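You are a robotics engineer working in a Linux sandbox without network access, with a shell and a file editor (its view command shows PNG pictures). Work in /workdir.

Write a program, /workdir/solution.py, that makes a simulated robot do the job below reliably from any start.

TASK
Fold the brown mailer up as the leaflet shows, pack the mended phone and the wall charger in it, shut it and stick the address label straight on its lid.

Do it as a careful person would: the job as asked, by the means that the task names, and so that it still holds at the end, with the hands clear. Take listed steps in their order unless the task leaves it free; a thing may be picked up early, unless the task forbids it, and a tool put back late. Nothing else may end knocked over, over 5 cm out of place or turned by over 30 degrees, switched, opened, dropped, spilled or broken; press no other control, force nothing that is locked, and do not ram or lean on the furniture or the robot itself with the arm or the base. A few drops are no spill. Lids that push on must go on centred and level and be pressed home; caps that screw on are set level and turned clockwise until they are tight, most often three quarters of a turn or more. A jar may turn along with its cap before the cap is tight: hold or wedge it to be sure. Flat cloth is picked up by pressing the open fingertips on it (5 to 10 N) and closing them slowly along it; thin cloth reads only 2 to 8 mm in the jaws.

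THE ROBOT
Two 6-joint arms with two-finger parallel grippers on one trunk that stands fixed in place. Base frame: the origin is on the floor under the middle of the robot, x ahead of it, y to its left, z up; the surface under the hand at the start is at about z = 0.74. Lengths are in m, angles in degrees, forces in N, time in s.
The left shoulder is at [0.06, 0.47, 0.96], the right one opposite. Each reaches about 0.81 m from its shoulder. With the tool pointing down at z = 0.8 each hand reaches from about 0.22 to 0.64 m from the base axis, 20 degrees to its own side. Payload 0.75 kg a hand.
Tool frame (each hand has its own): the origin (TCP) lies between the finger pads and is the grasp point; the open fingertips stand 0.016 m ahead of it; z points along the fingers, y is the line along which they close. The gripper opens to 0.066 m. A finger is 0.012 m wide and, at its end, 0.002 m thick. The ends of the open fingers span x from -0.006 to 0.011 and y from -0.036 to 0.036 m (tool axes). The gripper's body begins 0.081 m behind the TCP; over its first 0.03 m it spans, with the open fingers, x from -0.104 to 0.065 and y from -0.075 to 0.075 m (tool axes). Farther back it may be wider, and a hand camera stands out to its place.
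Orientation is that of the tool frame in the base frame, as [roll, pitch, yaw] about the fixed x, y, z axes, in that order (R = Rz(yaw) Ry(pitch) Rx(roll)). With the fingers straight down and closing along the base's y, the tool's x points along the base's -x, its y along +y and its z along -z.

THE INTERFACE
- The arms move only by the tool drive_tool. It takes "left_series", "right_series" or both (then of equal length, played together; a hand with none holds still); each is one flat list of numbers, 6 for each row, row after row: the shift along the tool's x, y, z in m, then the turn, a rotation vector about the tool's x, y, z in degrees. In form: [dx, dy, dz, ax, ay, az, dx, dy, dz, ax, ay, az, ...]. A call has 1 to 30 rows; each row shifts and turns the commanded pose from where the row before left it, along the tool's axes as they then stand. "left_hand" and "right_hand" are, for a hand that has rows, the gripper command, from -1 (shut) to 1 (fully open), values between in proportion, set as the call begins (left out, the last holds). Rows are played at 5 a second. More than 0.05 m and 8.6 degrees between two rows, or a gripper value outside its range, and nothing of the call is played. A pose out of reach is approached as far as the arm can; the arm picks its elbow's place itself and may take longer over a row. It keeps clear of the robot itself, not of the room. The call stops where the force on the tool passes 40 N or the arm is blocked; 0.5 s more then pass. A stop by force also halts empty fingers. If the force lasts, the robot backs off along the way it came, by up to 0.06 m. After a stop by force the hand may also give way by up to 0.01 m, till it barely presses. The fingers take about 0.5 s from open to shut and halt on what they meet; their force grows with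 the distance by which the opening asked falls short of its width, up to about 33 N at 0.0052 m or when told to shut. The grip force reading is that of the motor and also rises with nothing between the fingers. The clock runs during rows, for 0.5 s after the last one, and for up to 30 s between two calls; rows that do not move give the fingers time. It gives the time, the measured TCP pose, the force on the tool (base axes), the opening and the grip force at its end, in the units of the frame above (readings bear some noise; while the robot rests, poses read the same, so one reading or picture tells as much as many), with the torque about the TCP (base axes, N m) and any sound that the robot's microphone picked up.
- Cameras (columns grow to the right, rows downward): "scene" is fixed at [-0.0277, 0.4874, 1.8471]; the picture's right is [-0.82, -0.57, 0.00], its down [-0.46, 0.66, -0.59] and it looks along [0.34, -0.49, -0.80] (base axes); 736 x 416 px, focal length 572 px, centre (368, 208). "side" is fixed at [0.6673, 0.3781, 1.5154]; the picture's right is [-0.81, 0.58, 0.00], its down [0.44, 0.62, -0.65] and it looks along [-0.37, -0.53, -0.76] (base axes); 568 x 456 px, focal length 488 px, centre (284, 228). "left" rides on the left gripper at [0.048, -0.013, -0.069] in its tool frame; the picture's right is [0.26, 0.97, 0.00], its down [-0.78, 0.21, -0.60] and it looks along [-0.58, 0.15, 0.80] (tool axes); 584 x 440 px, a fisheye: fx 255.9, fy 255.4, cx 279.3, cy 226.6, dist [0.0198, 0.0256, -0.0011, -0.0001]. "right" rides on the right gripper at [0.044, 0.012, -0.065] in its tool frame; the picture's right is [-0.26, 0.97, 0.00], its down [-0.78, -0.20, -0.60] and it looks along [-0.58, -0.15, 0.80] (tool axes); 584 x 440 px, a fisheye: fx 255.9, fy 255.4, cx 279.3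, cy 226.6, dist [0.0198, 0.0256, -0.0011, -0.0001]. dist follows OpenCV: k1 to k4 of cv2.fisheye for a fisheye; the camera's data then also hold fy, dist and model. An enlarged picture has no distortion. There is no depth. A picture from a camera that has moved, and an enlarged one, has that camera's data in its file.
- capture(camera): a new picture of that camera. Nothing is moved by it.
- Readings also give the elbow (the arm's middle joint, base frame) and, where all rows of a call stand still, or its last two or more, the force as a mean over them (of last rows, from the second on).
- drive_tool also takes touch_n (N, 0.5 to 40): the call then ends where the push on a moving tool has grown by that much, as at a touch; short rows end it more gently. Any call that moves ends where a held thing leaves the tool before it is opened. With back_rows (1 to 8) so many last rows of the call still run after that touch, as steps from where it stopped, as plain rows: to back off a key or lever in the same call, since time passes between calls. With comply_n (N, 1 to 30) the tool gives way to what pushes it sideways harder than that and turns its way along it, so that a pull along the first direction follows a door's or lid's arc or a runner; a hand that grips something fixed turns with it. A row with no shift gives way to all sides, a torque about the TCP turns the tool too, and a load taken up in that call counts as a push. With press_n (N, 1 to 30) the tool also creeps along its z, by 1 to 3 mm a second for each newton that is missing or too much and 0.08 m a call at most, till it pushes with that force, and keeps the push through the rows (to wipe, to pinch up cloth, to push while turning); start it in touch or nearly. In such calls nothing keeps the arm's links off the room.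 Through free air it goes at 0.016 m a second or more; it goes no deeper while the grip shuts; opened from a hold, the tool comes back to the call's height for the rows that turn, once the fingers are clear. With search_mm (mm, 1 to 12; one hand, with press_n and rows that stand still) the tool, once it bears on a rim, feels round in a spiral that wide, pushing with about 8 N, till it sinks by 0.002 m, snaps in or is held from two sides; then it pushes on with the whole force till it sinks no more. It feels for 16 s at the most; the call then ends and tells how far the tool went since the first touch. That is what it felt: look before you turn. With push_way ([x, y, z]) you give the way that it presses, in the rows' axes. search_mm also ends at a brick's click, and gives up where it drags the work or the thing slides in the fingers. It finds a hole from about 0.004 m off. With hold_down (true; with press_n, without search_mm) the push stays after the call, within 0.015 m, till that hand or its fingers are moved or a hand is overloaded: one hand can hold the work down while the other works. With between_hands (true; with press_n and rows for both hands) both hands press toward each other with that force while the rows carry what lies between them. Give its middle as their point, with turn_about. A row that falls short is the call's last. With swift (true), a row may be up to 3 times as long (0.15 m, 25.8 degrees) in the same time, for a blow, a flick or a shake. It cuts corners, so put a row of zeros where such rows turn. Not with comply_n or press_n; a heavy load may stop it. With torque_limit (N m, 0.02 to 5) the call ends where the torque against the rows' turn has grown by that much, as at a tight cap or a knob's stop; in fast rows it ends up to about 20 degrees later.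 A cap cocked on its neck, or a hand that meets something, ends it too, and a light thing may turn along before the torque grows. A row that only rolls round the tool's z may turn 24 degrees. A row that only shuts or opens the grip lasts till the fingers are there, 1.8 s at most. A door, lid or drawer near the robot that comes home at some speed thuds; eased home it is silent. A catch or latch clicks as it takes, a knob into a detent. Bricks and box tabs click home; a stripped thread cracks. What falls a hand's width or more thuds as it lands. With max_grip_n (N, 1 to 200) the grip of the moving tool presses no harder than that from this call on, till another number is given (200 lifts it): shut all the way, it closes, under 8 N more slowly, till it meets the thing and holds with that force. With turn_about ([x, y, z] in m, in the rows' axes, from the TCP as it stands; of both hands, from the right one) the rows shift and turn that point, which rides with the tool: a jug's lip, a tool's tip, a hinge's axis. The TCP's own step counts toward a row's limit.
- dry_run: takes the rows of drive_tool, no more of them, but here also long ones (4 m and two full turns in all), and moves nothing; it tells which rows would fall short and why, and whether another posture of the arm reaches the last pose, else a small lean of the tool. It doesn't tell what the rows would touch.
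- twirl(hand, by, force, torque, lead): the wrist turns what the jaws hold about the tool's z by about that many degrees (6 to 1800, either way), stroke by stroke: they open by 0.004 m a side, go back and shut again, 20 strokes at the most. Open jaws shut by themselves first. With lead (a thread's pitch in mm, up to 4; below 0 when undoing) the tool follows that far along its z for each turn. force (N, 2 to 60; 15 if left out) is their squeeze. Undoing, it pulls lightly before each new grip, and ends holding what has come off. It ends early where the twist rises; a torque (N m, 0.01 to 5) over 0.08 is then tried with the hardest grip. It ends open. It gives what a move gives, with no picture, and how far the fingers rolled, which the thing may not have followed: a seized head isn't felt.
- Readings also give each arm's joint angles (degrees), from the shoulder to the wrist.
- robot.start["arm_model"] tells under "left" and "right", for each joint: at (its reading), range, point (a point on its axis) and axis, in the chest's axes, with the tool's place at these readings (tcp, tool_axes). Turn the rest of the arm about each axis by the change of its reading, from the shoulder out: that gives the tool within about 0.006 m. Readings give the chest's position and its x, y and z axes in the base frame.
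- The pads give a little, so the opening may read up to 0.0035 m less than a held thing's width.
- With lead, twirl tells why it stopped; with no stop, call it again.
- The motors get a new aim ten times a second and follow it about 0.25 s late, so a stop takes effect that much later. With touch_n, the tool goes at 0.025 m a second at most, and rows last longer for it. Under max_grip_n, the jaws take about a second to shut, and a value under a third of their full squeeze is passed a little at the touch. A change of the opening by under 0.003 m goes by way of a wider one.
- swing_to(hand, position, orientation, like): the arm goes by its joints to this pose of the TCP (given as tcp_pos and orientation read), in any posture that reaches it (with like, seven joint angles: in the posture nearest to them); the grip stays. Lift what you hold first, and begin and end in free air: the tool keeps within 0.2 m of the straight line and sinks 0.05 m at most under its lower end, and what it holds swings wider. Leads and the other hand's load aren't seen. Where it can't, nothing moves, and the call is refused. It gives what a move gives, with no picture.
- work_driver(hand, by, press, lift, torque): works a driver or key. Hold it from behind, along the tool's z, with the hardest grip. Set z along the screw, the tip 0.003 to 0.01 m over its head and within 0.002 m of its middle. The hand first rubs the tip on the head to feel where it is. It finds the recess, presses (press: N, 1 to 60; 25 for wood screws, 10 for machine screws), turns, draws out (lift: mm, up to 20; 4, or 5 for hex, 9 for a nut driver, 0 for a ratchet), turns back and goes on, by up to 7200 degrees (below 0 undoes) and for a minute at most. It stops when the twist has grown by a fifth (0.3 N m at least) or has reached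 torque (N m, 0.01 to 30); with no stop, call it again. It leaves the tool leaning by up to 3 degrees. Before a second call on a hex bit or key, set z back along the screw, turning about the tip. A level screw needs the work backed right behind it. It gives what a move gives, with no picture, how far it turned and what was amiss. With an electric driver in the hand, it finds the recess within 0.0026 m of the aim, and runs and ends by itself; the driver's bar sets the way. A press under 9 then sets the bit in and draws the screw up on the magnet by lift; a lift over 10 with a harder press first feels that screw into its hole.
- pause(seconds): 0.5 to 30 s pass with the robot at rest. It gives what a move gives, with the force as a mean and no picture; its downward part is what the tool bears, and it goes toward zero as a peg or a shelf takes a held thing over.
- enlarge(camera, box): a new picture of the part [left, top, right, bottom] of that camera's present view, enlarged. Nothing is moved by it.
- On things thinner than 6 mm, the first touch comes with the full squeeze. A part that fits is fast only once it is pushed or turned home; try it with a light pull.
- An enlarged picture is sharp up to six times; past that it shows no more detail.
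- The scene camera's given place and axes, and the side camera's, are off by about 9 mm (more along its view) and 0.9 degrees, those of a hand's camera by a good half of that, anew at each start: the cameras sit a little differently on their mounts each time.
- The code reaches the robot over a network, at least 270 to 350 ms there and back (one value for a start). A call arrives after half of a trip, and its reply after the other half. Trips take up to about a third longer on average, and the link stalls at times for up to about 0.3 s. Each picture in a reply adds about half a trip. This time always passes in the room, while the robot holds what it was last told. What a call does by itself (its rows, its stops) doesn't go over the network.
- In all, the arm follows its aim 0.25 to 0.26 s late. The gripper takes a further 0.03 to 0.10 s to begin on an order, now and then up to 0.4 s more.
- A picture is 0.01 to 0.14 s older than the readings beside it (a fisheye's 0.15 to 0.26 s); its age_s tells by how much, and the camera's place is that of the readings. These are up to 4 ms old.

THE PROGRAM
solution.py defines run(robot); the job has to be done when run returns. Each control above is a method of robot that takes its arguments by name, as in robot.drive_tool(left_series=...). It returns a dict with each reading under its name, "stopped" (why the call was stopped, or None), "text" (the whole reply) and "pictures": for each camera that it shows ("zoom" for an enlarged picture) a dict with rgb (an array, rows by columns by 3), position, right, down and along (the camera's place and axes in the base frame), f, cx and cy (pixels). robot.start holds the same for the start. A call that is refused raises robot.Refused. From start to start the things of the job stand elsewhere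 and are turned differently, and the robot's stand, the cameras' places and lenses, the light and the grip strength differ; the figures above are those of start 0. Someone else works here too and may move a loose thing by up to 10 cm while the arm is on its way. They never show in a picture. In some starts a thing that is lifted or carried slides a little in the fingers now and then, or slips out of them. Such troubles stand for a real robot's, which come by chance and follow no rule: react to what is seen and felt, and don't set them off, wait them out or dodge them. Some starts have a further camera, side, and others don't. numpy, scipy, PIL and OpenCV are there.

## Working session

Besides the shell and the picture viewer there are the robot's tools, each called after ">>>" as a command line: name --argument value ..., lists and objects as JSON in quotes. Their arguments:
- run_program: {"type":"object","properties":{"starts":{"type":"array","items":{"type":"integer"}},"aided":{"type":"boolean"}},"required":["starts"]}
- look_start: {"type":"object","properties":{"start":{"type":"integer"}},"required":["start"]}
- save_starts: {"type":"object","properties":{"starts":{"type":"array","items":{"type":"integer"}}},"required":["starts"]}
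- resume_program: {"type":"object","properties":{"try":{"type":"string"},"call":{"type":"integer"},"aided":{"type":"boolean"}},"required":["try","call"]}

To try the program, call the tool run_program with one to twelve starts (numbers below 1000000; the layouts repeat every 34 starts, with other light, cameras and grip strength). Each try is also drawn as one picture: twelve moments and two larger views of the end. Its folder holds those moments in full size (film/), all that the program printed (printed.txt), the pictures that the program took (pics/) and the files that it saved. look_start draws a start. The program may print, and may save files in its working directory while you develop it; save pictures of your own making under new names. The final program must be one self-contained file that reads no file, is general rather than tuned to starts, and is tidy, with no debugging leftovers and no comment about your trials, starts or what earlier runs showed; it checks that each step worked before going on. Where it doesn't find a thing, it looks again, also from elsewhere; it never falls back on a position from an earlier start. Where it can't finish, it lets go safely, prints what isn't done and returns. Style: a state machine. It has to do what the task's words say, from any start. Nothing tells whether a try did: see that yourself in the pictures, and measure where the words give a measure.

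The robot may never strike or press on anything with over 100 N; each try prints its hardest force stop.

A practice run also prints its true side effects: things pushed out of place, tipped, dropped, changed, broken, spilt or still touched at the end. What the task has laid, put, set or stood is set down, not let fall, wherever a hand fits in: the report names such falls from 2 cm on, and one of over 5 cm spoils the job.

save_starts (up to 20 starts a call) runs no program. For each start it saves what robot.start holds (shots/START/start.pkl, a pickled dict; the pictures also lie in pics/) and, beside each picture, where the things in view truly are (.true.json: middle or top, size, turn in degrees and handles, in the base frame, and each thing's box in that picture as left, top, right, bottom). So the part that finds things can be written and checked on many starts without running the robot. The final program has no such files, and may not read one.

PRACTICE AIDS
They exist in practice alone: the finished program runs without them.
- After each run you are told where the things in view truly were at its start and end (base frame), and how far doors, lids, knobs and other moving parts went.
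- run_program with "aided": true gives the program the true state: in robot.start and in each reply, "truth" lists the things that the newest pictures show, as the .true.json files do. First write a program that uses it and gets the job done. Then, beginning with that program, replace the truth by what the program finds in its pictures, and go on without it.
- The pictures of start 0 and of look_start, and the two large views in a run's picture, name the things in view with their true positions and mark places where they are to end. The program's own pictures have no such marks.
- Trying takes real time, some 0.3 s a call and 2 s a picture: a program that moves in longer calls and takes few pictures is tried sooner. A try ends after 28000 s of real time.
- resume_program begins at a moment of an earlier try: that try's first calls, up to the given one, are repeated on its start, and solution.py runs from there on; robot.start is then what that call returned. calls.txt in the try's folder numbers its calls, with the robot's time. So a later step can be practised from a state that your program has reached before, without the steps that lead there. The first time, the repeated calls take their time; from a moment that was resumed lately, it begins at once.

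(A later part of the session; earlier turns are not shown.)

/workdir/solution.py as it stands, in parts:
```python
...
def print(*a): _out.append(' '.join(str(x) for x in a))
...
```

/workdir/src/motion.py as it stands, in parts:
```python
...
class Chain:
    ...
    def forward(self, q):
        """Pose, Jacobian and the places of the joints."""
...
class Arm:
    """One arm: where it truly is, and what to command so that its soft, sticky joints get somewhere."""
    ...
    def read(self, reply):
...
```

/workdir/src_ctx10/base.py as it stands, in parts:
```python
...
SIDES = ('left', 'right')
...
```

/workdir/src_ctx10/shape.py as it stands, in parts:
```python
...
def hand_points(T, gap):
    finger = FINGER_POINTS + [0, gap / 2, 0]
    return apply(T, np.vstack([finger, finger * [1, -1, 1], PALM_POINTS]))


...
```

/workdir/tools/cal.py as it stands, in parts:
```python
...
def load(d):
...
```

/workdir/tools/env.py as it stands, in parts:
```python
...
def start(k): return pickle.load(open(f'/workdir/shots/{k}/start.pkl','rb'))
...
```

```bash
cd /workdir; cat runs/082_start0/out.txt | cut -c1-170 | sed -n 1,140p
```

```text
== #0 t0 survey
cal 11 ['scene', 'side'] [6.7 1.5 0.1]
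== #56 t91 clear_table
== #56 t91 crease_front
room right [362.5 -60.  -90. ] 16
  #80 look box(2,0,1) 
 #107 landed r 98,-82,0 e(-0,1,0) g62.3/0 
 #109 squeezed r 97,-81,1 e(-1,1,1) g49.6/22 
 #110 turned r 98,-79,5 e(-0,-1,-1) g41.7/0 
 #112 rocked r 96,-85,14 e(-2,1,2) g57.8/0 box(-1,2,1) 
  #117 look box(-1,2,1) 
 #126 landed r 98,-83,1 e(0,-0,0) g61.8/0 
 #128 squeezed r 99,-83,-1 e(1,-0,-2) g51.5/27 
 #129 turned r 99,-82,3 e(1,-3,-2) g51.5/25 front=10
 #130 turned r 99,-78,11 e(1,-2,-2) g51.4/25 front=26
 #131 turned r 99,-73,18 e(1,-1,-1) g51.3/25 front=42 Rfear=-3
 #132 turned r 99,-69,22 e(1,-1,-0) g51.3/25 front=52
 #133 turned r 100,-77,11 e(2,-0,-1) g51.7/25 front=25
 #135 rocked r 98,-79,21 e(-0,0,1) g58.8/1 box(-0,1,0,t2) Louter=2 front=21 Rfear=-1 Router=-3
  #140 look Router=-0
== #148 t214 stand_front
room right [387.5 -60.  -85. ] 16
  #167 look box(-1,-4,1) Louter=-0
 #196 push r 32,-106,7 e(7,10,0) g0.0/26 box(-1,7,4) 
 #197 push r 33,-95,23 e(8,11,0) g0.0/26 box(-1,8,5) front=39
 #198 push r 32,-82,36 e(7,9,-0) g0.0/26 box(-1,8,5) front=57
 #199 push r 30,-58,45 e(5,4,-0) g0.0/26 box(-1,8,5) front=82
 #203 front l -57,33,2 e(-3,3,0) g0.2/25 r 25,-15,26 e(0,-2,2) g0.0/26 box(-1,8,5) Lfear=-14 front=142 Rfear=-14
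  #213 look box(-2,8,5) Lfear=-2 front=77 Rfear=-2
== #213 t288 stand_front
== #213 t288 crease_back
room left None 10
room left None 10
  #224 look box(1,-9,0) front=90
room left None 13
 #228 tipped l -45,15,128 e(0,-12,-3) g1.9/33 r 45,96,2 e(0,2,-0) g0.0/25 box(-1,2,-1,t67) back=65 front=26
  #237 look back=26 front=90
  #245 look box(-1,0,-0,t27) front=68
== #245 t336 stand_front
room right None 16
  #250 look box(-0,0,0,t27) 
 #259 push r 30,-75,39 e(5,13,4) g0.0/26 front=79
 #260 push r 30,-57,46 e(5,6,0) g0.0/26 front=95
 #264 front l -55,30,3 e(-0,0,0) g0.1/25 r 20,-17,28 e(-5,-4,5) g0.0/26 Lfear=-24 front=146 Rfear=-24
  #274 look box(-0,1,0,t26) Lfear=-9 front=81 Rfear=-9
== #274 t374 stand_front
== #274 t374 stand_back
room right [300. -60. -90.] 16
  #279 look box(0,0,-0,t26) 
  #284 look box(-0,-0,0,t26) 
  #293 look box(1,6,1) 
  #301 look box(1,2,-0) back=24
 #322 back l -160,-0,5 e(-0,-0,2) g59.8/0 r 2,6,34 e(-8,-3,10) g0.0/25 box(-1,3,1) Lbear=-24 back=148 lid=6 Rbear=-24
  #332 look box(1,-5,-2) Lbear=-10 back=80 lid=1 Rbear=-10
== #332 t450 fold_ears
room right [337.5 -60.  -90. ] 16
  #343 look box(1,-7,-0) front=90
room right [350. -60. -90.] 16
  #350 look box(1,-3,-1) back=78
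  #358 look front=82
  #370 look front=90
room left [ 337.5 -140.  -100. ] 9
  #377 look box(1,-3,0,t1) back=76
route 19 -3
 #381 20 F0.9 l -119,45,20 e(4,-6,0) g0.0/26 Lbear=22 back=93
 #382 50 F0.8 l -112,29,24 e(0,-0,1) g0.0/26 Lbear=50
 #383 90 F0.7 l -87,16,29 e(1,-2,1) g0.0/26 Lbear=93 back=82
 #384 130 F0.7 l -68,29,33 e(-2,1,-1) g0.0/25 Lbear=126 back=72
 #385 165 F0.6 l -55,50,29 e(-2,1,-2) g0.0/26 Lbear=158 back=59
  #390 look Lbear=82 back=64
room left None 14
 #394 20 F1.2 l -121,-47,28 e(-1,4,1) g0.0/25 Lfear=19
 #395 50 F1.2 l -110,-31,27 e(-0,-1,0) g0.0/26 Lfear=47
 #396 90 F1.2 l -89,-18,26 e(-1,0,-1) g0.0/26 Lfear=87
 #397 130 F0.9 l -67,-25,26 e(1,-3,-1) g0.0/26 Lfear=138
 #398 165 F0.7 l -57,-28,26 e(1,-2,-1) g0.0/26 Lfear=153
  #403 look Lfear=80
room left [300.  -0. -65.] 12
  #411 look box(0,-3,1) 
  #421 look back=81
room left [337.5  -0.  -90. ] 16
  #429 look box(-1,-2,1) 
  #437 look back=78 front=82
  #448 look front=89
room right None 16
 #452 20 F1.0 r 119,46,20 e(-3,-5,0) g0.2/26 Rbear=20
 #453 50 F0.7 r 110,27,25 e(-2,-2,2) g0.2/26 back=93 Rbear=51
 #454 90 F0.6 r 88,16,30 e(-0,-1,2) g0.2/26 back=82 Rbear=88
 #455 130 F0.6 r 67,28,33 e(1,-0,0) g0.2/26 back=73 Rbear=126
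 #456 165 F0.6 r 54,49,30 e(1,0,-0) g0.2/26 back=60 Rbear=159
  #461 look Rbear=82
room right [337.5  -0.  -85. ] 16
  #469 look back=65
 #473 20 F1.3 r 120,-49,29 e(0,1,2) g0.2/26 Rfear=20
 #474 50 F1.2 r 110,-29,28 e(-0,-0,1) g0.2/26 Rfear=49
 #475 90 F1.1 r 87,-20,28 e(-1,-1,1) g0.2/26 Rfear=90
 #476 130 F0.8 r 67,-25,27 e(-1,-2,-0) g0.2/26 Rfear=135
 #477 165 F0.6 r 58,-29,27 e(0,-3,0) g0.2/26 Rfear=152
  #482 look Rfear=79
room right None 16
  #492 look back=81
== #492 t671 fold_sides
room right [337.5  20.  -90. ] 16
 #506 lowered l -45,-52,31 e(-1,1,0) g1.9/33 r 179,-17,45 e(1,-1,1) g0.2/26 back=77 Rinner=9 Rtop=10 Router=27
 #508 up l -45,-52,31 e(-1,1,0) g1.9/33 r 92,-13,102 e(-1,-2,3) g0.2/25 Rinner=6 Rtop=7 Rfear=89 Router=86 Rbear=88
 #517 roll r 95,-6,64 e(4,2,2) g45.0/0 Rinner=31 Rtop=60 Router=90 Rbear=94
 #518 roll r 95,-6,62 e(4,2,3) g44.4/0 Rinner=33 Rtop=66
 #520 roll r 72,-7,53 e(1,1,3) g48.9/0 Rtop=72 Rbear=97
 #523 roll r 75,-7,14 e(0,1,3) g32.5/1 Rinner=90 Rtop=66 Rbear=89
 #524 closed r 87,-10,14 e(1,-2,-3) g8.3/24 box(3,-2,-1,t1) Rinner=114
 #525 down r 87,-10,12 e(1,-2,0) g8.3/24 box(3,-2,-1) Rinner=118 Rtop=62
 #526 eased r 88,-12,6 e(2,-4,-6) g9.6/1 box(3,-3,-2) back=79
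 #528 open r 88,-14,5 e(-0,-2,-1) g30.0/0 box(3,-3,-2) Rinner=111 Rtop=58
  #533 look box(3,-3,-2) Rinner=69 Rtop=38 Rfear=85 Router=52 Rbear=82
  !! [('fold_sides', 1743), ('roll_side', 1804), ('expect', 1545)] 
fold_sides: the right outer stands at 52 degrees
  #541 look front=82 Rfear=80
== #548 t750 fold_sides
room left None 16
  #560 look box(1,-6,0) front=90 Rfear=86
room right None 14
 #567 drawn r 84,-13,63 e(-0,-5,-2) g0.1/26 Rtop=43 Rfear=88 Router=73 Rbear=96
 #568 flat r 78,-13,62 e(-3,-5,2) g0.1/26 Rinner=62 Rtop=49 Router=78 Rbear=112
 #571 roof r 80,-7,50 e(-2,1,7) g47.7/0 back=92 Rinner=73 Rtop=42 Router=76 Rbear=156
 #573 roll r 68,-8,59 e(-3,-0,9) g49.2/1 back=81 Rinner=69 Rtop=39 Router=85 Rbear=88
 #576 roll r 77,-8,12 e(2,0,1) g31.5/0 Rinner=103 Rtop=56 Router=89
 #577 closed r 85,-9,14 e(-0,-1,-3) g8.1/25 box(1,-0,-1,t1) Rinner=119 Rtop=61
 #578 down r 86,-11,12 e(0,-3,0) g8.1/25 
 #579 eased r 87,-14,7 e(1,-6,-5) g8.4/20 box(2,-2,-2) Rinner=117 Rtop=63
 #581 open r 87,-16,6 e(-0,-2,-1) g30.5/0 box(3,-3,-2) Rinner=109 Rtop=60
  #586 look box(2,-2,-1) Rinner=70 Rtop=38 Rfear=86 Router=52 Rbear=85
  !! [('fold_sides', 1737), ('roll_side', 1804), ('expect', 1545)] 
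fold_sides: the right outer stands at 52 degrees
  #594 look front=82 Rfear=80
== #601 t833 fold_sides
room left None 16
  #612 look box(1,-5,-0) back=78 front=89 Rfear=86
room right [337.5  20.  -90. ] 16
  #619 look box(1,-2,-1) 
 #627 drawn r 83,-14,62 e(-1,-6,-3) g0.0/26 Rinner=73 Rtop=41 Router=64 Rbear=96
```

```bash
cd /workdir; ls runs | grep -E "^05[1-4]"; for d in runs/052*; do ls $d; grep -v "^$" $d/printed.txt | cut -c1-200 | head -40; done; grep -n "back" runs/06[0-2]*/printed.txt | cut -c1-200 | head -30
```

```text
051_start12
052_start12
053_start12
054_start12
calls.txt
film
film.png
log.pkl
out.txt
pics
printed.txt
snaps.pkl
solution.py
```

```bash
cd /workdir; grep -h " back l\| back r" runs/08[0-2]*/out.txt | cut -c1-200; cat tools/lg.py; python3 tools/lg.py 082_start0 317 324
```

```text
 #274 back l -3,-9,39 e(7,-15,21) g0.0/25 r 160,0,4 e(-0,0,0) g59.8/0 box(1,-3,1) Lbear=-23 back=148 lid=2 Rbear=-23
 #254 back l -160,1,4 e(0,1,1) g59.8/0 r 6,8,30 e(-4,2,11) g0.1/23 box(2,0,-0) Rbear=-26 Lbear=-26 back=149
 #302 back l -158,1,5 e(2,1,2) g59.9/0 r 3,-13,39 e(-7,-19,21) g0.0/26 Lbear=-23 back=148 Rbear=-23 lid=12 front=70
 #296 back l -158,0,4 e(2,0,1) g60.0/0 r 2,1,34 e(-8,-4,16) g0.0/26 box(-1,2,1) Lbear=-28 back=150 lid=3 Rbear=-28
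 #280 back l -3,-12,39 e(7,-18,21) g0.0/26 r 159,0,3 e(-1,0,0) g60.0/0 Lbear=-24 back=148 lid=4 Rbear=-24
 #275 back l -160,-0,3 e(0,-0,-0) g59.4/0 r 5,7,31 e(-5,1,12) g0.2/23 Rbear=-26 Lbear=-26 back=149
 #322 back l -160,-0,5 e(-0,-0,2) g59.8/0 r 2,6,34 e(-8,-3,10) g0.0/25 box(-1,3,1) Lbear=-24 back=148 lid=6 Rbear=-24
 #313 back l -160,1,4 e(-0,1,0) g59.7/0 r 2,7,34 e(-8,-2,10) g0.0/25 Lbear=-24 back=148 Rbear=-24
 #318 back l -159,1,4 e(1,1,1) g60.6/1 r 2,-11,38 e(-8,-20,15) g0.0/26 box(0,-2,-1) Lbear=-22 back=147 Rbear=-22 lid=14 front=70
 #447 back l -159,1,3 e(1,1,-0) g60.1/0 r 5,8,32 e(-5,-0,8) g0.0/26 Ltop=-1 Lbear=-22 back=147 Rbear=-22
import sys,pickle,glob,numpy as np
np.set_printoptions(precision=1,suppress=True,linewidth=200)
log,looks=pickle.load(open(glob.glob('/workdir/runs/'+sys.argv[1])[0]+'/log.pkl','rb'))
for n,c,k,r in log:
    if int(sys.argv[2])<=n<=int(sys.argv[3]):
        if 'left_tcp_pos' not in r or c in('capture','enlarge'): continue
        hs=[h for h in('left','right') if h+'_series' in k or k.get('hand')==h]
        print(n,c[:5],*[f"{h[0]} rows{len(k.get(h+'_series',[]))//6} {np.array(r[h+'_tcp_pos'])*1000} F{np.round(r[h+'_force'])} q{np.round(r[h+'_joint angles'])[[0,1,3,4,5,6]]} g{r[h+'_finger_gap']*1000:.0f}" for h in hs],(r['stopped'] or '')[:50])
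317 drive r rows11 [ 513.1 -155.   817.5] F[-9. -2.  3.] q[ 18.  47.  83.  70.  60. -34.] g0 
318 drive r rows3 [ 515.2 -119.2  793.2] F[-9. -4.  3.] q[ 22.  52.  78.  72.  56. -33.] g0 
319 drive r rows14 [ 355.4 -119.7  920.5] F[ 8. -0.  1.] q[ 35.  14. 110.  54.  48.  -5.] g0 
320 drive r rows8 [299.4 -94.4 845.8] F[-4. -6.  1.] q[ 48.  24. 104.  29.  49.  25.] g0 
321 drive r rows8 [307.2 -73.7 792.4] F[-4. -4. 15.] q[50. 33. 98. 28. 45. 25.] g0 
322 drive r rows8 [304.2 -73.8 785.8] F[ 8.  3. 17.] q[50. 34. 99. 28. 44. 24.] g0 
323 drive r rows2 [310.7 -77.3 788.4] F[-1.  1. -2.] q[50. 34. 98. 27. 45. 25.] g0 
324 drive r rows13 [ 380.9 -180.8  970.7] F[ 7.  3. -2.] q[ 23.   8. 111.  56.  59. -13.] g0 
```

```bash
cd /workdir; cut -c1-200 runs/052_start12/out.txt | head -30; grep -n -A28 "def stand_back\|def exp\|def more_back" runs/052_start12/solution.py | tail -60
```

```text
== #109 probe
#114 f2.5 r 4,15,39.7 e(-6,-2,5.3) g0.0/26 box(0,0,-0) bearL=-5 back=138 bearR=-5 lid=1
#117 f4 r 3,13,36.7 e(-7,1,7.7) g0.0/25 box(0,0,-0) bearL=-11 back=142 bearR=-11
#120 f6 r 4,11,33.9 e(-6,1,7.8) g0.0/26 box(0,0,-0) bearL=-19 back=146 bearR=-19
#123 f8 r 4,9,31.5 e(-6,1,8.4) g0.0/26 box(0,0,-0) bearL=-28 back=148 bearR=-28
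#126 f10 r 4,7,29.4 e(-6,0,7.9) g0.0/26 box(0,0,-0) bearL=-36 back=151 bearR=-36
#129 f13 r 4,6,26.1 e(-6,-1,6.2) g0.0/26 box(0,0,-0) bearL=-53 back=156 front=71 bearR=-53 lid=-2
#137 done l -157,1,29.5 e(2,2,0.8) g59.5/0 r 109,115,222.9 e(1,5,3.4) g0.0/26 box(0,0,-0) bearL=-28 back=92 front=69 bearR=-28 lid=1
== #137 next {'bearL': -28, 'fearL': -6, 'back': 92, 'front': 69, 'fearR': -6, 'bearR': -28}
754:    def stand_back(self):
755-        """Push the lid over from behind, so far that the back wall stays upright."""
756-        s, o = self.main, OTHER[self.main]
757-        self.look()
758-        self.park(o)
759-        self.hold(s)
760-        self.shift(s, .315, -.04, -96)
761-        self.let_go(s)
762-        self.look()
763-        self.press(15, gap=0.06, **{o: self.at(o, [160, 0, 2.6], (25, 0), 180, low=True)})
764-
765-        def at(a):
766-            r, lean = np.interp(a, [85, 140], [180, 70]), np.interp(a, [70, 125], [58, 20])
767-            return self.at(s, [np.interp(a, [85, 140], [45, 10]), 51.5 + r * cosd(a) + 6 * sind(a), r * sind(a) - 3 * cosd(a)], (lean, np.interp(a, [70, 110], [0, 10])), -90)
768-        a0 = self.folds['back'] - 9
769-        self.travel(s, backed(at(a0), 45), 0)
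770-        self.go(**{s: at(a0)}, step=0.015)
771-        for a in (90, 120, 140, 155):  #dev
772-            self.go(**{s: [at(x) for x in np.linspace(a0, a, 7)]}, step=0.025, force={s: np.interp(a, [90, 140], [0.5, 2.5]) * self.way(s, 0, -sind(a), cosd(a))})  #dev
773-            a0 = a  #dev
774-            self.look()  #dev
775-            self.st('back', s)  #dev
776-        self.shot('side', [0, 0, 50], 250)  #dev
777-        self.go(**{s: [at(x) for x in np.linspace(a, 72, 12)]}, force={s: np.zeros(3)})
778-        self.go(**{s: backed(at(72), 80)})
779-        self.lift_off(o)
780-        self.look()
781-        self.st('done')  #dev
782-        self.shot('side', [0, 0, 50], 250)  #dev
```

```bash
cd /workdir; grep -n -A22 "def probe" runs/052_start12/solution.py | tail -26; python3 - <<'P'
import pickle,numpy as np
np.set_printoptions(precision=1,suppress=True,linewidth=200)
L=pickle.load(open('/workdir/runs/052_start12/log.pkl','rb'))
print(type(L),len(L)); 
for e in (L if isinstance(L,list) else L[0])[:30]:
    r=[x for x in e if isinstance(x,dict) and 'right_force' in x]
    if r: print(e[0],e[1] if isinstance(e[1],str) else '',np.array(r[0]['right_tcp_pos'])*1000,r[0]['right_force'],r[0]['right_orientation'])
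P
```

```text
965:def probe(self):
966-    s,o='right','left'
967-    self.look()
968-    at=lambda a,r:self.at(s,[10, 51.5 + r * cosd(a) + 6 * sind(a), r * sind(a) - 3 * cosd(a)],(20,10),-90)
969-    for a,f in ((140,2.5),(148,4),(152,6),(156,8),(158,10),(160,13)):
970-        self.go(**{s:at(a,50)},step=.008,force={s:f*self.way(s,0,-sind(a),cosd(a))},wait=1); self.look(); self.st(f'f{f}',s)
971-    self.shot('side',[0,0,50],200)
972-    def at(a):
973-        r, lean = np.interp(a, [85, 140], [180, 60]), np.interp(a, [70, 125], [58, 20])
974-        return self.at(s, [np.interp(a, [85, 140], [45, 10]), 51.5 + r * cosd(a) + 6 * sind(a), r * sind(a) - 3 * cosd(a)], (lean, np.interp(a, [70, 110], [0, 10])), -90)
975-    self.go(**{s:at(140)},force={s:np.zeros(3)})
976-    self.go(**{s: [at(x) for x in np.linspace(140, 75, 12)]})
977-    self.go(**{s: backed(at(75), 80)})
978-    self.lift_off(o); self.look(); self.st('done')
979-    return 'next'
980-Dev.probe=probe
<class 'list'> 29
  [320.6 -49.1 801.2] [-4.1, -5.9, 5.4] [161.4, -6.6, 176.6]
look  [334.5 -50.2 789.3] [-5.5, -6.0, 6.4] [161.4, -7.1, 176.6]
look  [331.9 -49.9 786.4] [4.1, 3.0, 10.7] [161.0, -6.6, 176.5]
look  [329.8 -49.7 783.7] [2.4, -2.5, 12.5] [161.1, -6.6, 176.6]
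look  [327.9 -49.6 781.3] [4.2, 0.0, 15.1] [161.1, -6.5, 176.8]
look  [326.5 -49.4 779.3] [5.8, 0.5, 17.1] [161.2, -6.4, 177.1]
look  [324.6 -49.1 776.1] [5.6, 3.0, 16.6] [161.5, -6.3, 177.4]
S  [337.9 -54.8 795.6] [0.2, 0.4, -5.0] [161.2, -6.0, 175.9]
S  [ 412.8 -107.4  914.2] [-6.4, -3.4, 2.2] [128.7, 0.9, 175.8]
S  [ 409.3 -171.7  961. ] [6.4, 2.9, -1.8] [128.5, 0.7, 175.3]
S  [ 408.5 -171.8  960.6] [7.2, 3.4, -2.6] [128.5, 0.7, 175.4]
S  [ 408.3 -172.   960.6] [6.1, 2.8, -3.5] [128.5, 0.7, 175.4]
```

```bash
cd /workdir; grep -n -B4 -A1 "robot's body" runs/08[12]*/out.txt | cut -c1-260 | head -70
```

```text
runs/081_start0/out.txt-136-route 12 -2
runs/081_start0/out.txt-137-  #615 look box(-8,-93,-1) Lfear=62 front=80 Rinner=72 Rtop=37 Router=50 Rbear=77
runs/081_start0/out.txt-138-== #615 t849 fold_sides
runs/081_start0/out.txt-139-room left [337.5  20.  -90. ] 16
runs/081_start0/out.txt:140:  #616 STOP stopped in row 16 (left hand): the arm was blocked (arm near the robot's body); the comman
runs/081_start0/out.txt-141-  !! [('fold_sides', 1727), ('steady', 1678), ('hold', 1387)] back=72
runs/081_start0/out.txt:142:fold_sides: stopped in row 16 (left hand): the arm was blocked (arm near the robot's body); the commanded pose is now the measured one
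runs/081_start0/out.txt-143-== #625 t864 fold_sides
runs/081_start0/out.txt-144-room left [337.5  20.  -90. ] 16
runs/081_start0/out.txt-145-  !! [('fold_sides', 1727), ('steady', 1678), ('hold', 1387)] 
runs/081_start0/out.txt:146:fold_sides: left hand out of reach, approached as far as the arm can: row 15 (row 15: the arm would meet the robot's body; short by 0.004 m and 2.0 degrees)
runs/081_start0/out.txt-147-== #635 t878 end {'Lbear': 76, 'Louter': 0, 'Ltop': 1, 'Linner': 1, 'Lwing': 1, 'back': 72, 'Lfear': 62, 'lid': 1, 'front': 80, 'tuck': -1, 'Rinner': 72, 'Rtop': 37, 'Rfear': 89, 'Router': 50, 'Rbear': 77, 'Rwing': 1}
--
runs/081_start1/out.txt-4-== #56 t93 crease_front
runs/081_start1/out.txt-5-room right [ 337.5 -120.   -75. ] 14
runs/081_start1/out.txt-6-  #80 look box(-8,1,-6) 
runs/081_start1/out.txt-7-  !! [('crease_front', 1550), ('make_room', 1282), ('move', 1365)] 
runs/081_start1/out.txt:8:crease_front: left hand out of reach, approached as far as the arm can: row 1 (row 1: the arm would meet the robot's body; short by 0.003 m and 1.0 degrees)
runs/081_start1/out.txt-9-route 28 2
--
runs/082_start12/out.txt-24-== #154 t224 stand_front
runs/082_start12/out.txt-25-room right [ 337.5 -100.   -50. ] 16
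runs/082_start12/out.txt-26-  #171 look box(3,20,-11) 
runs/082_start12/out.txt-27-  !! [('stand_front', 1633), ('make_room', 1284), ('move', 1367)] box(1,-7,5) 
runs/082_start12/out.txt:28:stand_front: left hand out of reach, approached as far as the arm can: row 4 (row 4: the arm would meet the robot's body; short by 0.011 m and 3.0 degrees)
runs/082_start12/out.txt-29-  #182 look box(0,-7,5) 
--
runs/082_start12/out.txt-61-  #322 look box(0,-4,-1) Lbear=-10 back=80 Rbear=-10
runs/082_start12/out.txt-62-== #322 t451 fold_ears
runs/082_start12/out.txt-63-room right [337.5 -60.  -90. ] 16
runs/082_start12/out.txt-64-  !! [('fold_ears', 1695), ('steady', 1681), ('hold', 1389)] 
runs/082_start12/out.txt:65:fold_ears: left hand out of reach, approached as far as the arm can: row 3 (row 3: the arm would meet the robot's body; short by 0.011 m and 0.0 degrees)
runs/082_start12/out.txt-66-== #338 t470 fold_ears
runs/082_start12/out.txt-67-room right [337.5 -60.  -90. ] 16
runs/082_start12/out.txt-68-  !! [('fold_ears', 1695), ('steady', 1681), ('hold', 1389)] 
runs/082_start12/out.txt:69:fold_ears: left hand out of reach, approached as far as the arm can: row 3 (row 3: the arm would meet the robot's body; short by 0.012 m and 0.0 degrees)
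runs/082_start12/out.txt-70-== #354 t490 fold_ears
runs/082_start12/out.txt-71-room right [337.5 -60.  -90. ] 16
runs/082_start12/out.txt-72-  !! [('fold_ears', 1695), ('steady', 1681), ('hold', 1389)] 
runs/082_start12/out.txt:73:fold_ears: left hand out of reach, approached as far as the arm can: row 3 (row 3: the arm would meet the robot's body; short by 0.013 m and 0.0 degrees)
runs/082_start12/out.txt-74-== #370 t509 end {'Louter': 0, 'Ltop': 0, 'Lbear': -10, 'Linner': 0, 'Lfear': -16, 'Lwing': 1, 'back': 80, 'front': 81, 'Rinner': 0, 'Rtop': 0, 'Router': 0, 'lid': 1, 'Rfear': -16, 'Rbear': -10, 'tuck': 0, 'Rwing': 0}
--
runs/082_start9/out.txt-69-  #457 look box(1,-4,-2) Lbear=-9 back=79 Rbear=-9
runs/082_start9/out.txt-70-== #457 t633 fold_ears
runs/082_start9/out.txt-71-room right [ 337.5 -120.   -90. ] 16
runs/082_start9/out.txt-72-  !! [('fold_ears', 1695), ('steady', 1681), ('hold', 1389)] 
runs/082_start9/out.txt:73:fold_ears: left hand out of reach, approached as far as the arm can: row 15 (row 15: the arm would meet the robot's body; short by 0.009 m and 4.0 degrees)
runs/082_start9/out.txt-74-== #471 t651 fold_ears
runs/082_start9/out.txt-75-room right [ 337.5 -120.   -90. ] 16
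runs/082_start9/out.txt-76-  !! [('fold_ears', 1695), ('steady', 1681), ('hold', 1389)] 
runs/082_start9/out.txt:77:fold_ears: left hand out of reach, approached as far as the arm can: row 1 (row 1: the arm would meet the robot's body; short by 0.006 m and 0.0 degrees)
runs/082_start9/out.txt-78-== #490 t673 fold_ears
runs/082_start9/out.txt-79-room right [ 337.5 -120.   -90. ] 16
runs/082_start9/out.txt-80-  !! [('fold_ears', 1695), ('steady', 1681), ('hold', 1389)] 
runs/082_start9/out.txt:81:fold_ears: left hand out of reach, approached as far as the arm can: row 1 (row 1: the arm would meet the robot's body; short by 0.006 m and 0.0 degrees)
runs/082_start9/out.txt-82-== #509 t696 end {'Lfear': -9, 'Louter': 0, 'front': 65, 'Ltop': 0, 'Linner': 0, 'Rinner': 0, 'Lbear': -9, 'back': 79, 'Rbear': -9, 'Rwing': 0, 'Rtop': 0, 'Router': 0, 'Rfear': -10, 'Lwing': 1, 'lid': 1, 'tuck': 0}
```

```bash
cd /workdir; cat > tools/body.py <<'P'
exec(open('/workdir/tools/env.py').read())
np.set_printoptions(precision=0,suppress=True)
ok=[];bad=[]
for d in sorted(glob.glob('/workdir/runs/0[78][0-9]_*')):
    try: log,_=pickle.load(open(d+'/log.pkl','rb'))
    except Exception: continue
    k=int(d.split('start')[1]); st=start(k%34); arms={s:Arm(s,st) for s in SIDES}
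    for n,c,a,r in log:
        if 'left_tcp_pos' not in r or c in('capture','enlarge'): continue
        why=str(r['stopped'])+' '.join(f'{k} {v}' for k,v in r.items() if 'out of reach' in k)
        for s in SIDES:
            if s+'_series' not in a: continue
            arms[s].read(r); P=arms[s].chain.forward(arms[s].q)[2]; T=arms[s].T
            row=(d[-11:],n,s,P*1000,T,np.degrees(arms[s].q),r[s+'_elbow'],arms[s].gap)
            (bad if 'body' in why and s+' hand' in why else ok).append(row)
for b in bad:
    H=hand_points(b[4],b[7])*1000; low=H[H[:,2]<880]
    print(b[0],b[1],b[2],'tip',b[4][:3,3]*1000,'elbow',b[3][2],'wrist',b[3][4],'q',b[5],'minx',low[low[:,0].argmin()])
pickle.dump((ok,bad),open('/tmp/body.pkl','wb')); print(len(ok))
P
OMP_NUM_THREADS=1 python3 tools/body.py
```

```text
/076_start9 91 right tip [ 266. -154.  746.] elbow [ 163. -337. 1216.] wrist [ 239. -240.  942.] q [ 52.  22. 134.  83.   8.  29.] minx [ 171. -209.  829.]
/081_start0 616 left tip [205. 113. 821.] elbow [ 116.  371. 1244.] wrist [ 214.  198. 1019.] q [ 60.  11. 128.  30.  26. 115.] minx [160. 119. 877.]
/081_start0 626 left tip [199. 109. 822.] elbow [ 113.  370. 1244.] wrist [ 208.  195. 1020.] q [ 62.  10. 128.  31.  25. 119.] minx [154. 113. 879.]
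/081_start1 83 left tip [275. -27. 742.] elbow [ 142.  237. 1141.] wrist [216.  24. 944.] q [ 71.  43.  89. -21.  32. 101.] minx [180.  15. 821.]
082_start12 173 left tip [260. -19. 746.] elbow [ 157.  259. 1159.] wrist [243.  73. 940.] q [65. 38. 99. 16. 19. 97.] minx [175.  54. 825.]
082_start12 327 left tip [215.  -7. 798.] elbow [ 132.  291. 1197.] wrist [214.  88. 992.] q [ 68.  28. 105.  22.  25. 134.] minx [137.  26. 878.]
082_start12 343 left tip [215.  -7. 798.] elbow [ 132.  291. 1197.] wrist [214.  88. 992.] q [ 68.  28. 105.  22.  25. 134.] minx [136.  26. 879.]
082_start12 359 left tip [214.  -4. 800.] elbow [ 131.  293. 1199.] wrist [213.  91. 994.] q [ 68.  27. 106.  22.  25. 134.] minx [137.  45. 873.]
/082_start9 458 left tip [209. -47. 826.] elbow [ 132.  282. 1190.] wrist [ 220.   54. 1017.] q [ 69.  30.  95.  23.  32. 134.] minx [170. -40. 869.]
/082_start9 477 left tip [204. -54. 818.] elbow [ 131.  275. 1185.] wrist [ 213.   47. 1009.] q [ 70.  31.  95.  22.  31. 139.] minx [160. -47. 875.]
/082_start9 496 left tip [203. -54. 819.] elbow [ 130.  275. 1185.] wrist [ 213.   47. 1010.] q [ 70.  31.  95.  22.  31. 139.] minx [160. -48. 876.]
11783
```

```bash
cd /workdir; cat > /tmp/b2.py <<'P'
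exec(open('/workdir/tools/env.py').read())
np.set_printoptions(precision=0,suppress=True)
ok,bad=pickle.load(open('/tmp/body.pkl','rb'))
H=np.vstack([hand_points(b[4],b[7]) for b in ok if b[4][0,3]<.3])*1000
for y0 in range(-300,300,75):
    S=H[(H[:,1]>=y0)&(H[:,1]<y0+75)]
    print(y0,[int(S[(S[:,0]<x),2].min()) if (S[:,0]<x).any() else 0 for x in (120,130,140,150,160,170,175,180,185)])
for b in bad:
    h=hand_points(b[4],b[7])*1000; d=np.maximum(h[:,0]-180,h[:,2]-862); print(b[0],b[1],d.min().round(),h[d.argmin()], 'z',b[4][:3,2]*100,'x',b[4][:3,0]*100)
P
OMP_NUM_THREADS=1 python3 /tmp/b2.py; python3 tools/lg.py 082_start12 323 328
```

```text
-300 [0, 0, 0, 0, 916, 896, 891, 859, 807]
-225 [0, 0, 0, 0, 0, 1042, 819, 803, 798]
-150 [0, 0, 0, 0, 949, 897, 870, 814, 802]
-75 [0, 898, 893, 893, 863, 845, 836, 822, 809]
0 [0, 908, 864, 863, 843, 843, 824, 804, 804]
75 [0, 907, 899, 899, 866, 842, 833, 823, 821]
150 [0, 893, 891, 891, 861, 859, 849, 797, 797]
225 [0, 0, 0, 996, 984, 917, 906, 875, 864]
/076_start9 91 -9.0 [ 171. -209.  829.] z [ 14.  39. -91.] x [-55.  79.  26.]
/081_start0 616 -9.0 [171. 116. 852.] z [ -4. -38. -92.] x [-17. -91.  38.]
/081_start0 626 -11.0 [169. 137. 842.] z [ -4. -39. -92.] x [-11. -91.  39.]
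/081_start1 83 0.0 [180.  15. 821.] z [ 29. -23. -93.] x [-94. -27. -22.]
082_start12 173 -5.0 [175.  54. 825.] z [  9. -42. -90.] x [-71. -66.  23.]
082_start12 327 -9.0 [168.  -2. 853.] z [  0. -43. -91.] x [-10. -90.  42.]
082_start12 343 -9.0 [168.  -1. 853.] z [  0. -43. -90.] x [-10. -90.  42.]
082_start12 359 -8.0 [172.  51. 845.] z [  1. -43. -90.] x [-10. -90.  42.]
/082_start9 458 -5.0 [175.  -6. 852.] z [ -5. -45. -89.] x [-13. -88.  45.]
/082_start9 477 -12.0 [168. -16. 845.] z [ -4. -46. -89.] x [ -6. -89.  46.]
/082_start9 496 -13.0 [167. -16. 846.] z [ -4. -45. -89.] x [ -6. -89.  46.]
323 drive l rows17 [214.2  14.5 833.3] F[-2.  9.  1.] q[ 67.  24. 108.  21.  27. 134.] g36 
327 drive l rows4 [215.    2.7 811.2] F[-3.  7.  3.] q[ 68.  28. 105.  22.  25. 134.] g36 
328 swing l rows0 [214.9   2.7 811.1] F[-0. -0. -2.] q[ 68.  28. 105.  22.  25. 134.] g36 
```

```bash
cd /workdir; cut -c1-170 runs/082_start20/out.txt | head -40; grep -h "rocked" runs/079*/out.txt runs/08[012]*/out.txt | cut -c1-120
```

```text
== #0 t0 survey
cal 11 ['scene', 'side'] [ 1.  -0.   0.4]
== #66 t101 clear_table
== #66 t101 crease_front
room right [ 387.5 -100.   -90. ] 16
  #86 look box(1,-2,-0) 
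 #110 landed r 98,-82,0 e(-0,0,1) g61.5/0 
 #112 squeezed r 98,-81,1 e(0,1,1) g51.2/26 
 #113 turned r 98,-78,4 e(0,1,-1) g42.8/0 
 #115 rocked r 96,-82,14 e(-2,3,3) g57.8/0 
 #132 landed r 97,-81,1 e(-1,2,1) g61.3/0 
 #134 squeezed r 97,-80,1 e(-1,2,1) g51.5/20 
  #135 STOP stopped in row 2 (right hand): the held thing left the tool; the commanded pose is now the
 #138 turned r 97,-76,4 e(-1,2,-1) g41.6/0 
 #140 rocked r 96,-82,14 e(-2,2,3) g58.4/0 box(3,-1,-1) 
  #145 look box(3,-1,-1) 
 #156 landed r 97,-82,0 e(-1,-0,1) g61.9/0 
 #158 squeezed r 97,-84,-0 e(-1,-1,1) g51.6/26 
 #159 turned r 97,-83,3 e(-1,-4,-2) g51.5/26 front=10
 #160 turned r 98,-78,11 e(-0,-1,-2) g51.4/25 Rfear=-2 front=25
 #161 turned r 97,-72,18 e(-1,-1,-1) g51.3/25 box(-2,-0,2) front=42
 #162 turned r 97,-68,22 e(-1,-1,0) g51.2/25 box(-1,0,2) Rfear=-5 front=52
 #163 turned r 98,-73,13 e(0,4,0) g51.6/25 box(3,8,-1) front=25
 #165 rocked r 94,-75,23 e(-4,0,4) g57.7/0 box(-3,4,1,t3) Router=-6 Rfear=2 Louter=2 front=22
  #170 look box(-1,7,4,t7) Router=-2 Rfear=7 Louter=7 Lfear=5 Lbear=6
  #177 look box(269,-18,-85,t34) Router=-9 Rfear=-4 Louter=1 Lfear=1 Lbear=2
== #177 t257 stand_front
room left [387.5 -60.  -95. ] 16
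  !! [('stand_front', 1633), ('make_room', 1284), ('move', 1365)] box(20,100,3,t43) Router=-11 Rfear=-7
stand_front: the left hand cannot reach [ 0.5 -0.4  0.8]
  #183 look box(21,98,3,t44) 
  #187 look box(-0,-0,0,t44) 
== #187 t263 stand_front
room right [ 412.5 -100.   -85. ] 16
  !! [('stand_front', 1633), ('make_room', 1284), ('move', 1365)] box(0,0,0,t44) 
stand_front: the left hand cannot reach [ 0.5 -0.5  0.8]
  #192 look box(-0,-0,0,t44) 
  #196 look box(0,-1,0,t44) 
== #196 t269 stand_front
room right [ 412.5 -100.   -85. ] 16
 #120 rocked r 96,-68,36 e(-2,0,5) g58.2/0 
 #116 rocked r 98,-78,21 e(-0,2,2) g59.0/1 box(-0,1,0,t2) Louter=2 front=21 Router=-2 Rfear=1
 #116 rocked r 95,-82,14 e(-3,3,3) g57.6/0 box(2,-1,-1) 
 #142 rocked r 94,-77,24 e(-4,3,5) g57.5/0 Router=0 Rfear=1 front=21
 #113 rocked l -97,-79,7 e(1,2,2) g58.4/0 
 #132 rocked l -97,-81,14 e(1,4,2) g58.3/0 
 #154 rocked l -95,-80,23 e(3,1,3) g58.6/0 Lfear=0 front=22
 #123 rocked r 95,-73,35 e(-3,-0,4) g57.7/1 box(-1,-1,-0,t2) Louter=2 Router=-5 Rfear=8
 #115 rocked r 95,-79,24 e(-3,2,5) g57.7/0 front=21 Rfear=1
 #120 rocked r 96,-78,20 e(-2,1,1) g58.6/0 box(-1,1,1,t2) Router=-3 Louter=2 front=21
 #122 rocked l -96,-79,23 e(2,1,3) g58.5/0 Lfear=0 front=21
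 #114 rocked r 97,-80,21 e(-1,-0,1) g58.9/2 box(0,0,0,t2) Louter=2 front=21 Rfear=2 Router=-2
 #126 rocked r 96,-81,22 e(-2,1,2) g57.5/0 front=22 Rfear=0
 #115 rocked r 96,-79,23 e(-2,2,4) g58.7/0 front=21 Rfear=1
 #119 rocked r 95,-79,21 e(-3,1,1) g57.8/0 box(-1,1,1,t2) Router=-3 Rfear=0 Louter=2 front=21
 #112 rocked r 96,-85,14 e(-2,1,2) g57.8/0 box(-1,2,1) 
 #135 rocked r 98,-79,21 e(-0,0,1) g58.8/1 box(-0,1,0,t2) Louter=2 front=21 Rfear=-1 Router=-3
 #116 rocked r 96,-81,24 e(-2,1,4) g57.5/0 box(-0,-2,1) 
 #142 rocked r 96,-78,22 e(-2,-0,2) g58.3/0 box(-4,2,1,t3) Louter=2 Lbear=2 front=22 Router=-6 Rfear=2
 #115 rocked r 96,-82,14 e(-2,3,3) g57.8/0 
 #140 rocked r 96,-82,14 e(-2,2,3) g58.4/0 box(3,-1,-1) 
 #165 rocked r 94,-75,23 e(-4,0,4) g57.7/0 box(-3,4,1,t3) Router=-6 Rfear=2 Louter=2 front=22
 #124 rocked l -94,-80,23 e(4,1,4) g57.5/0 Lfear=1 front=20
 #161 rocked r 98,-84,8 e(-0,2,2) g58.7/0 box(-1,2,1) 
 #184 rocked r 96,-81,20 e(-2,0,1) g58.2/0 front=22 Rfear=1
```

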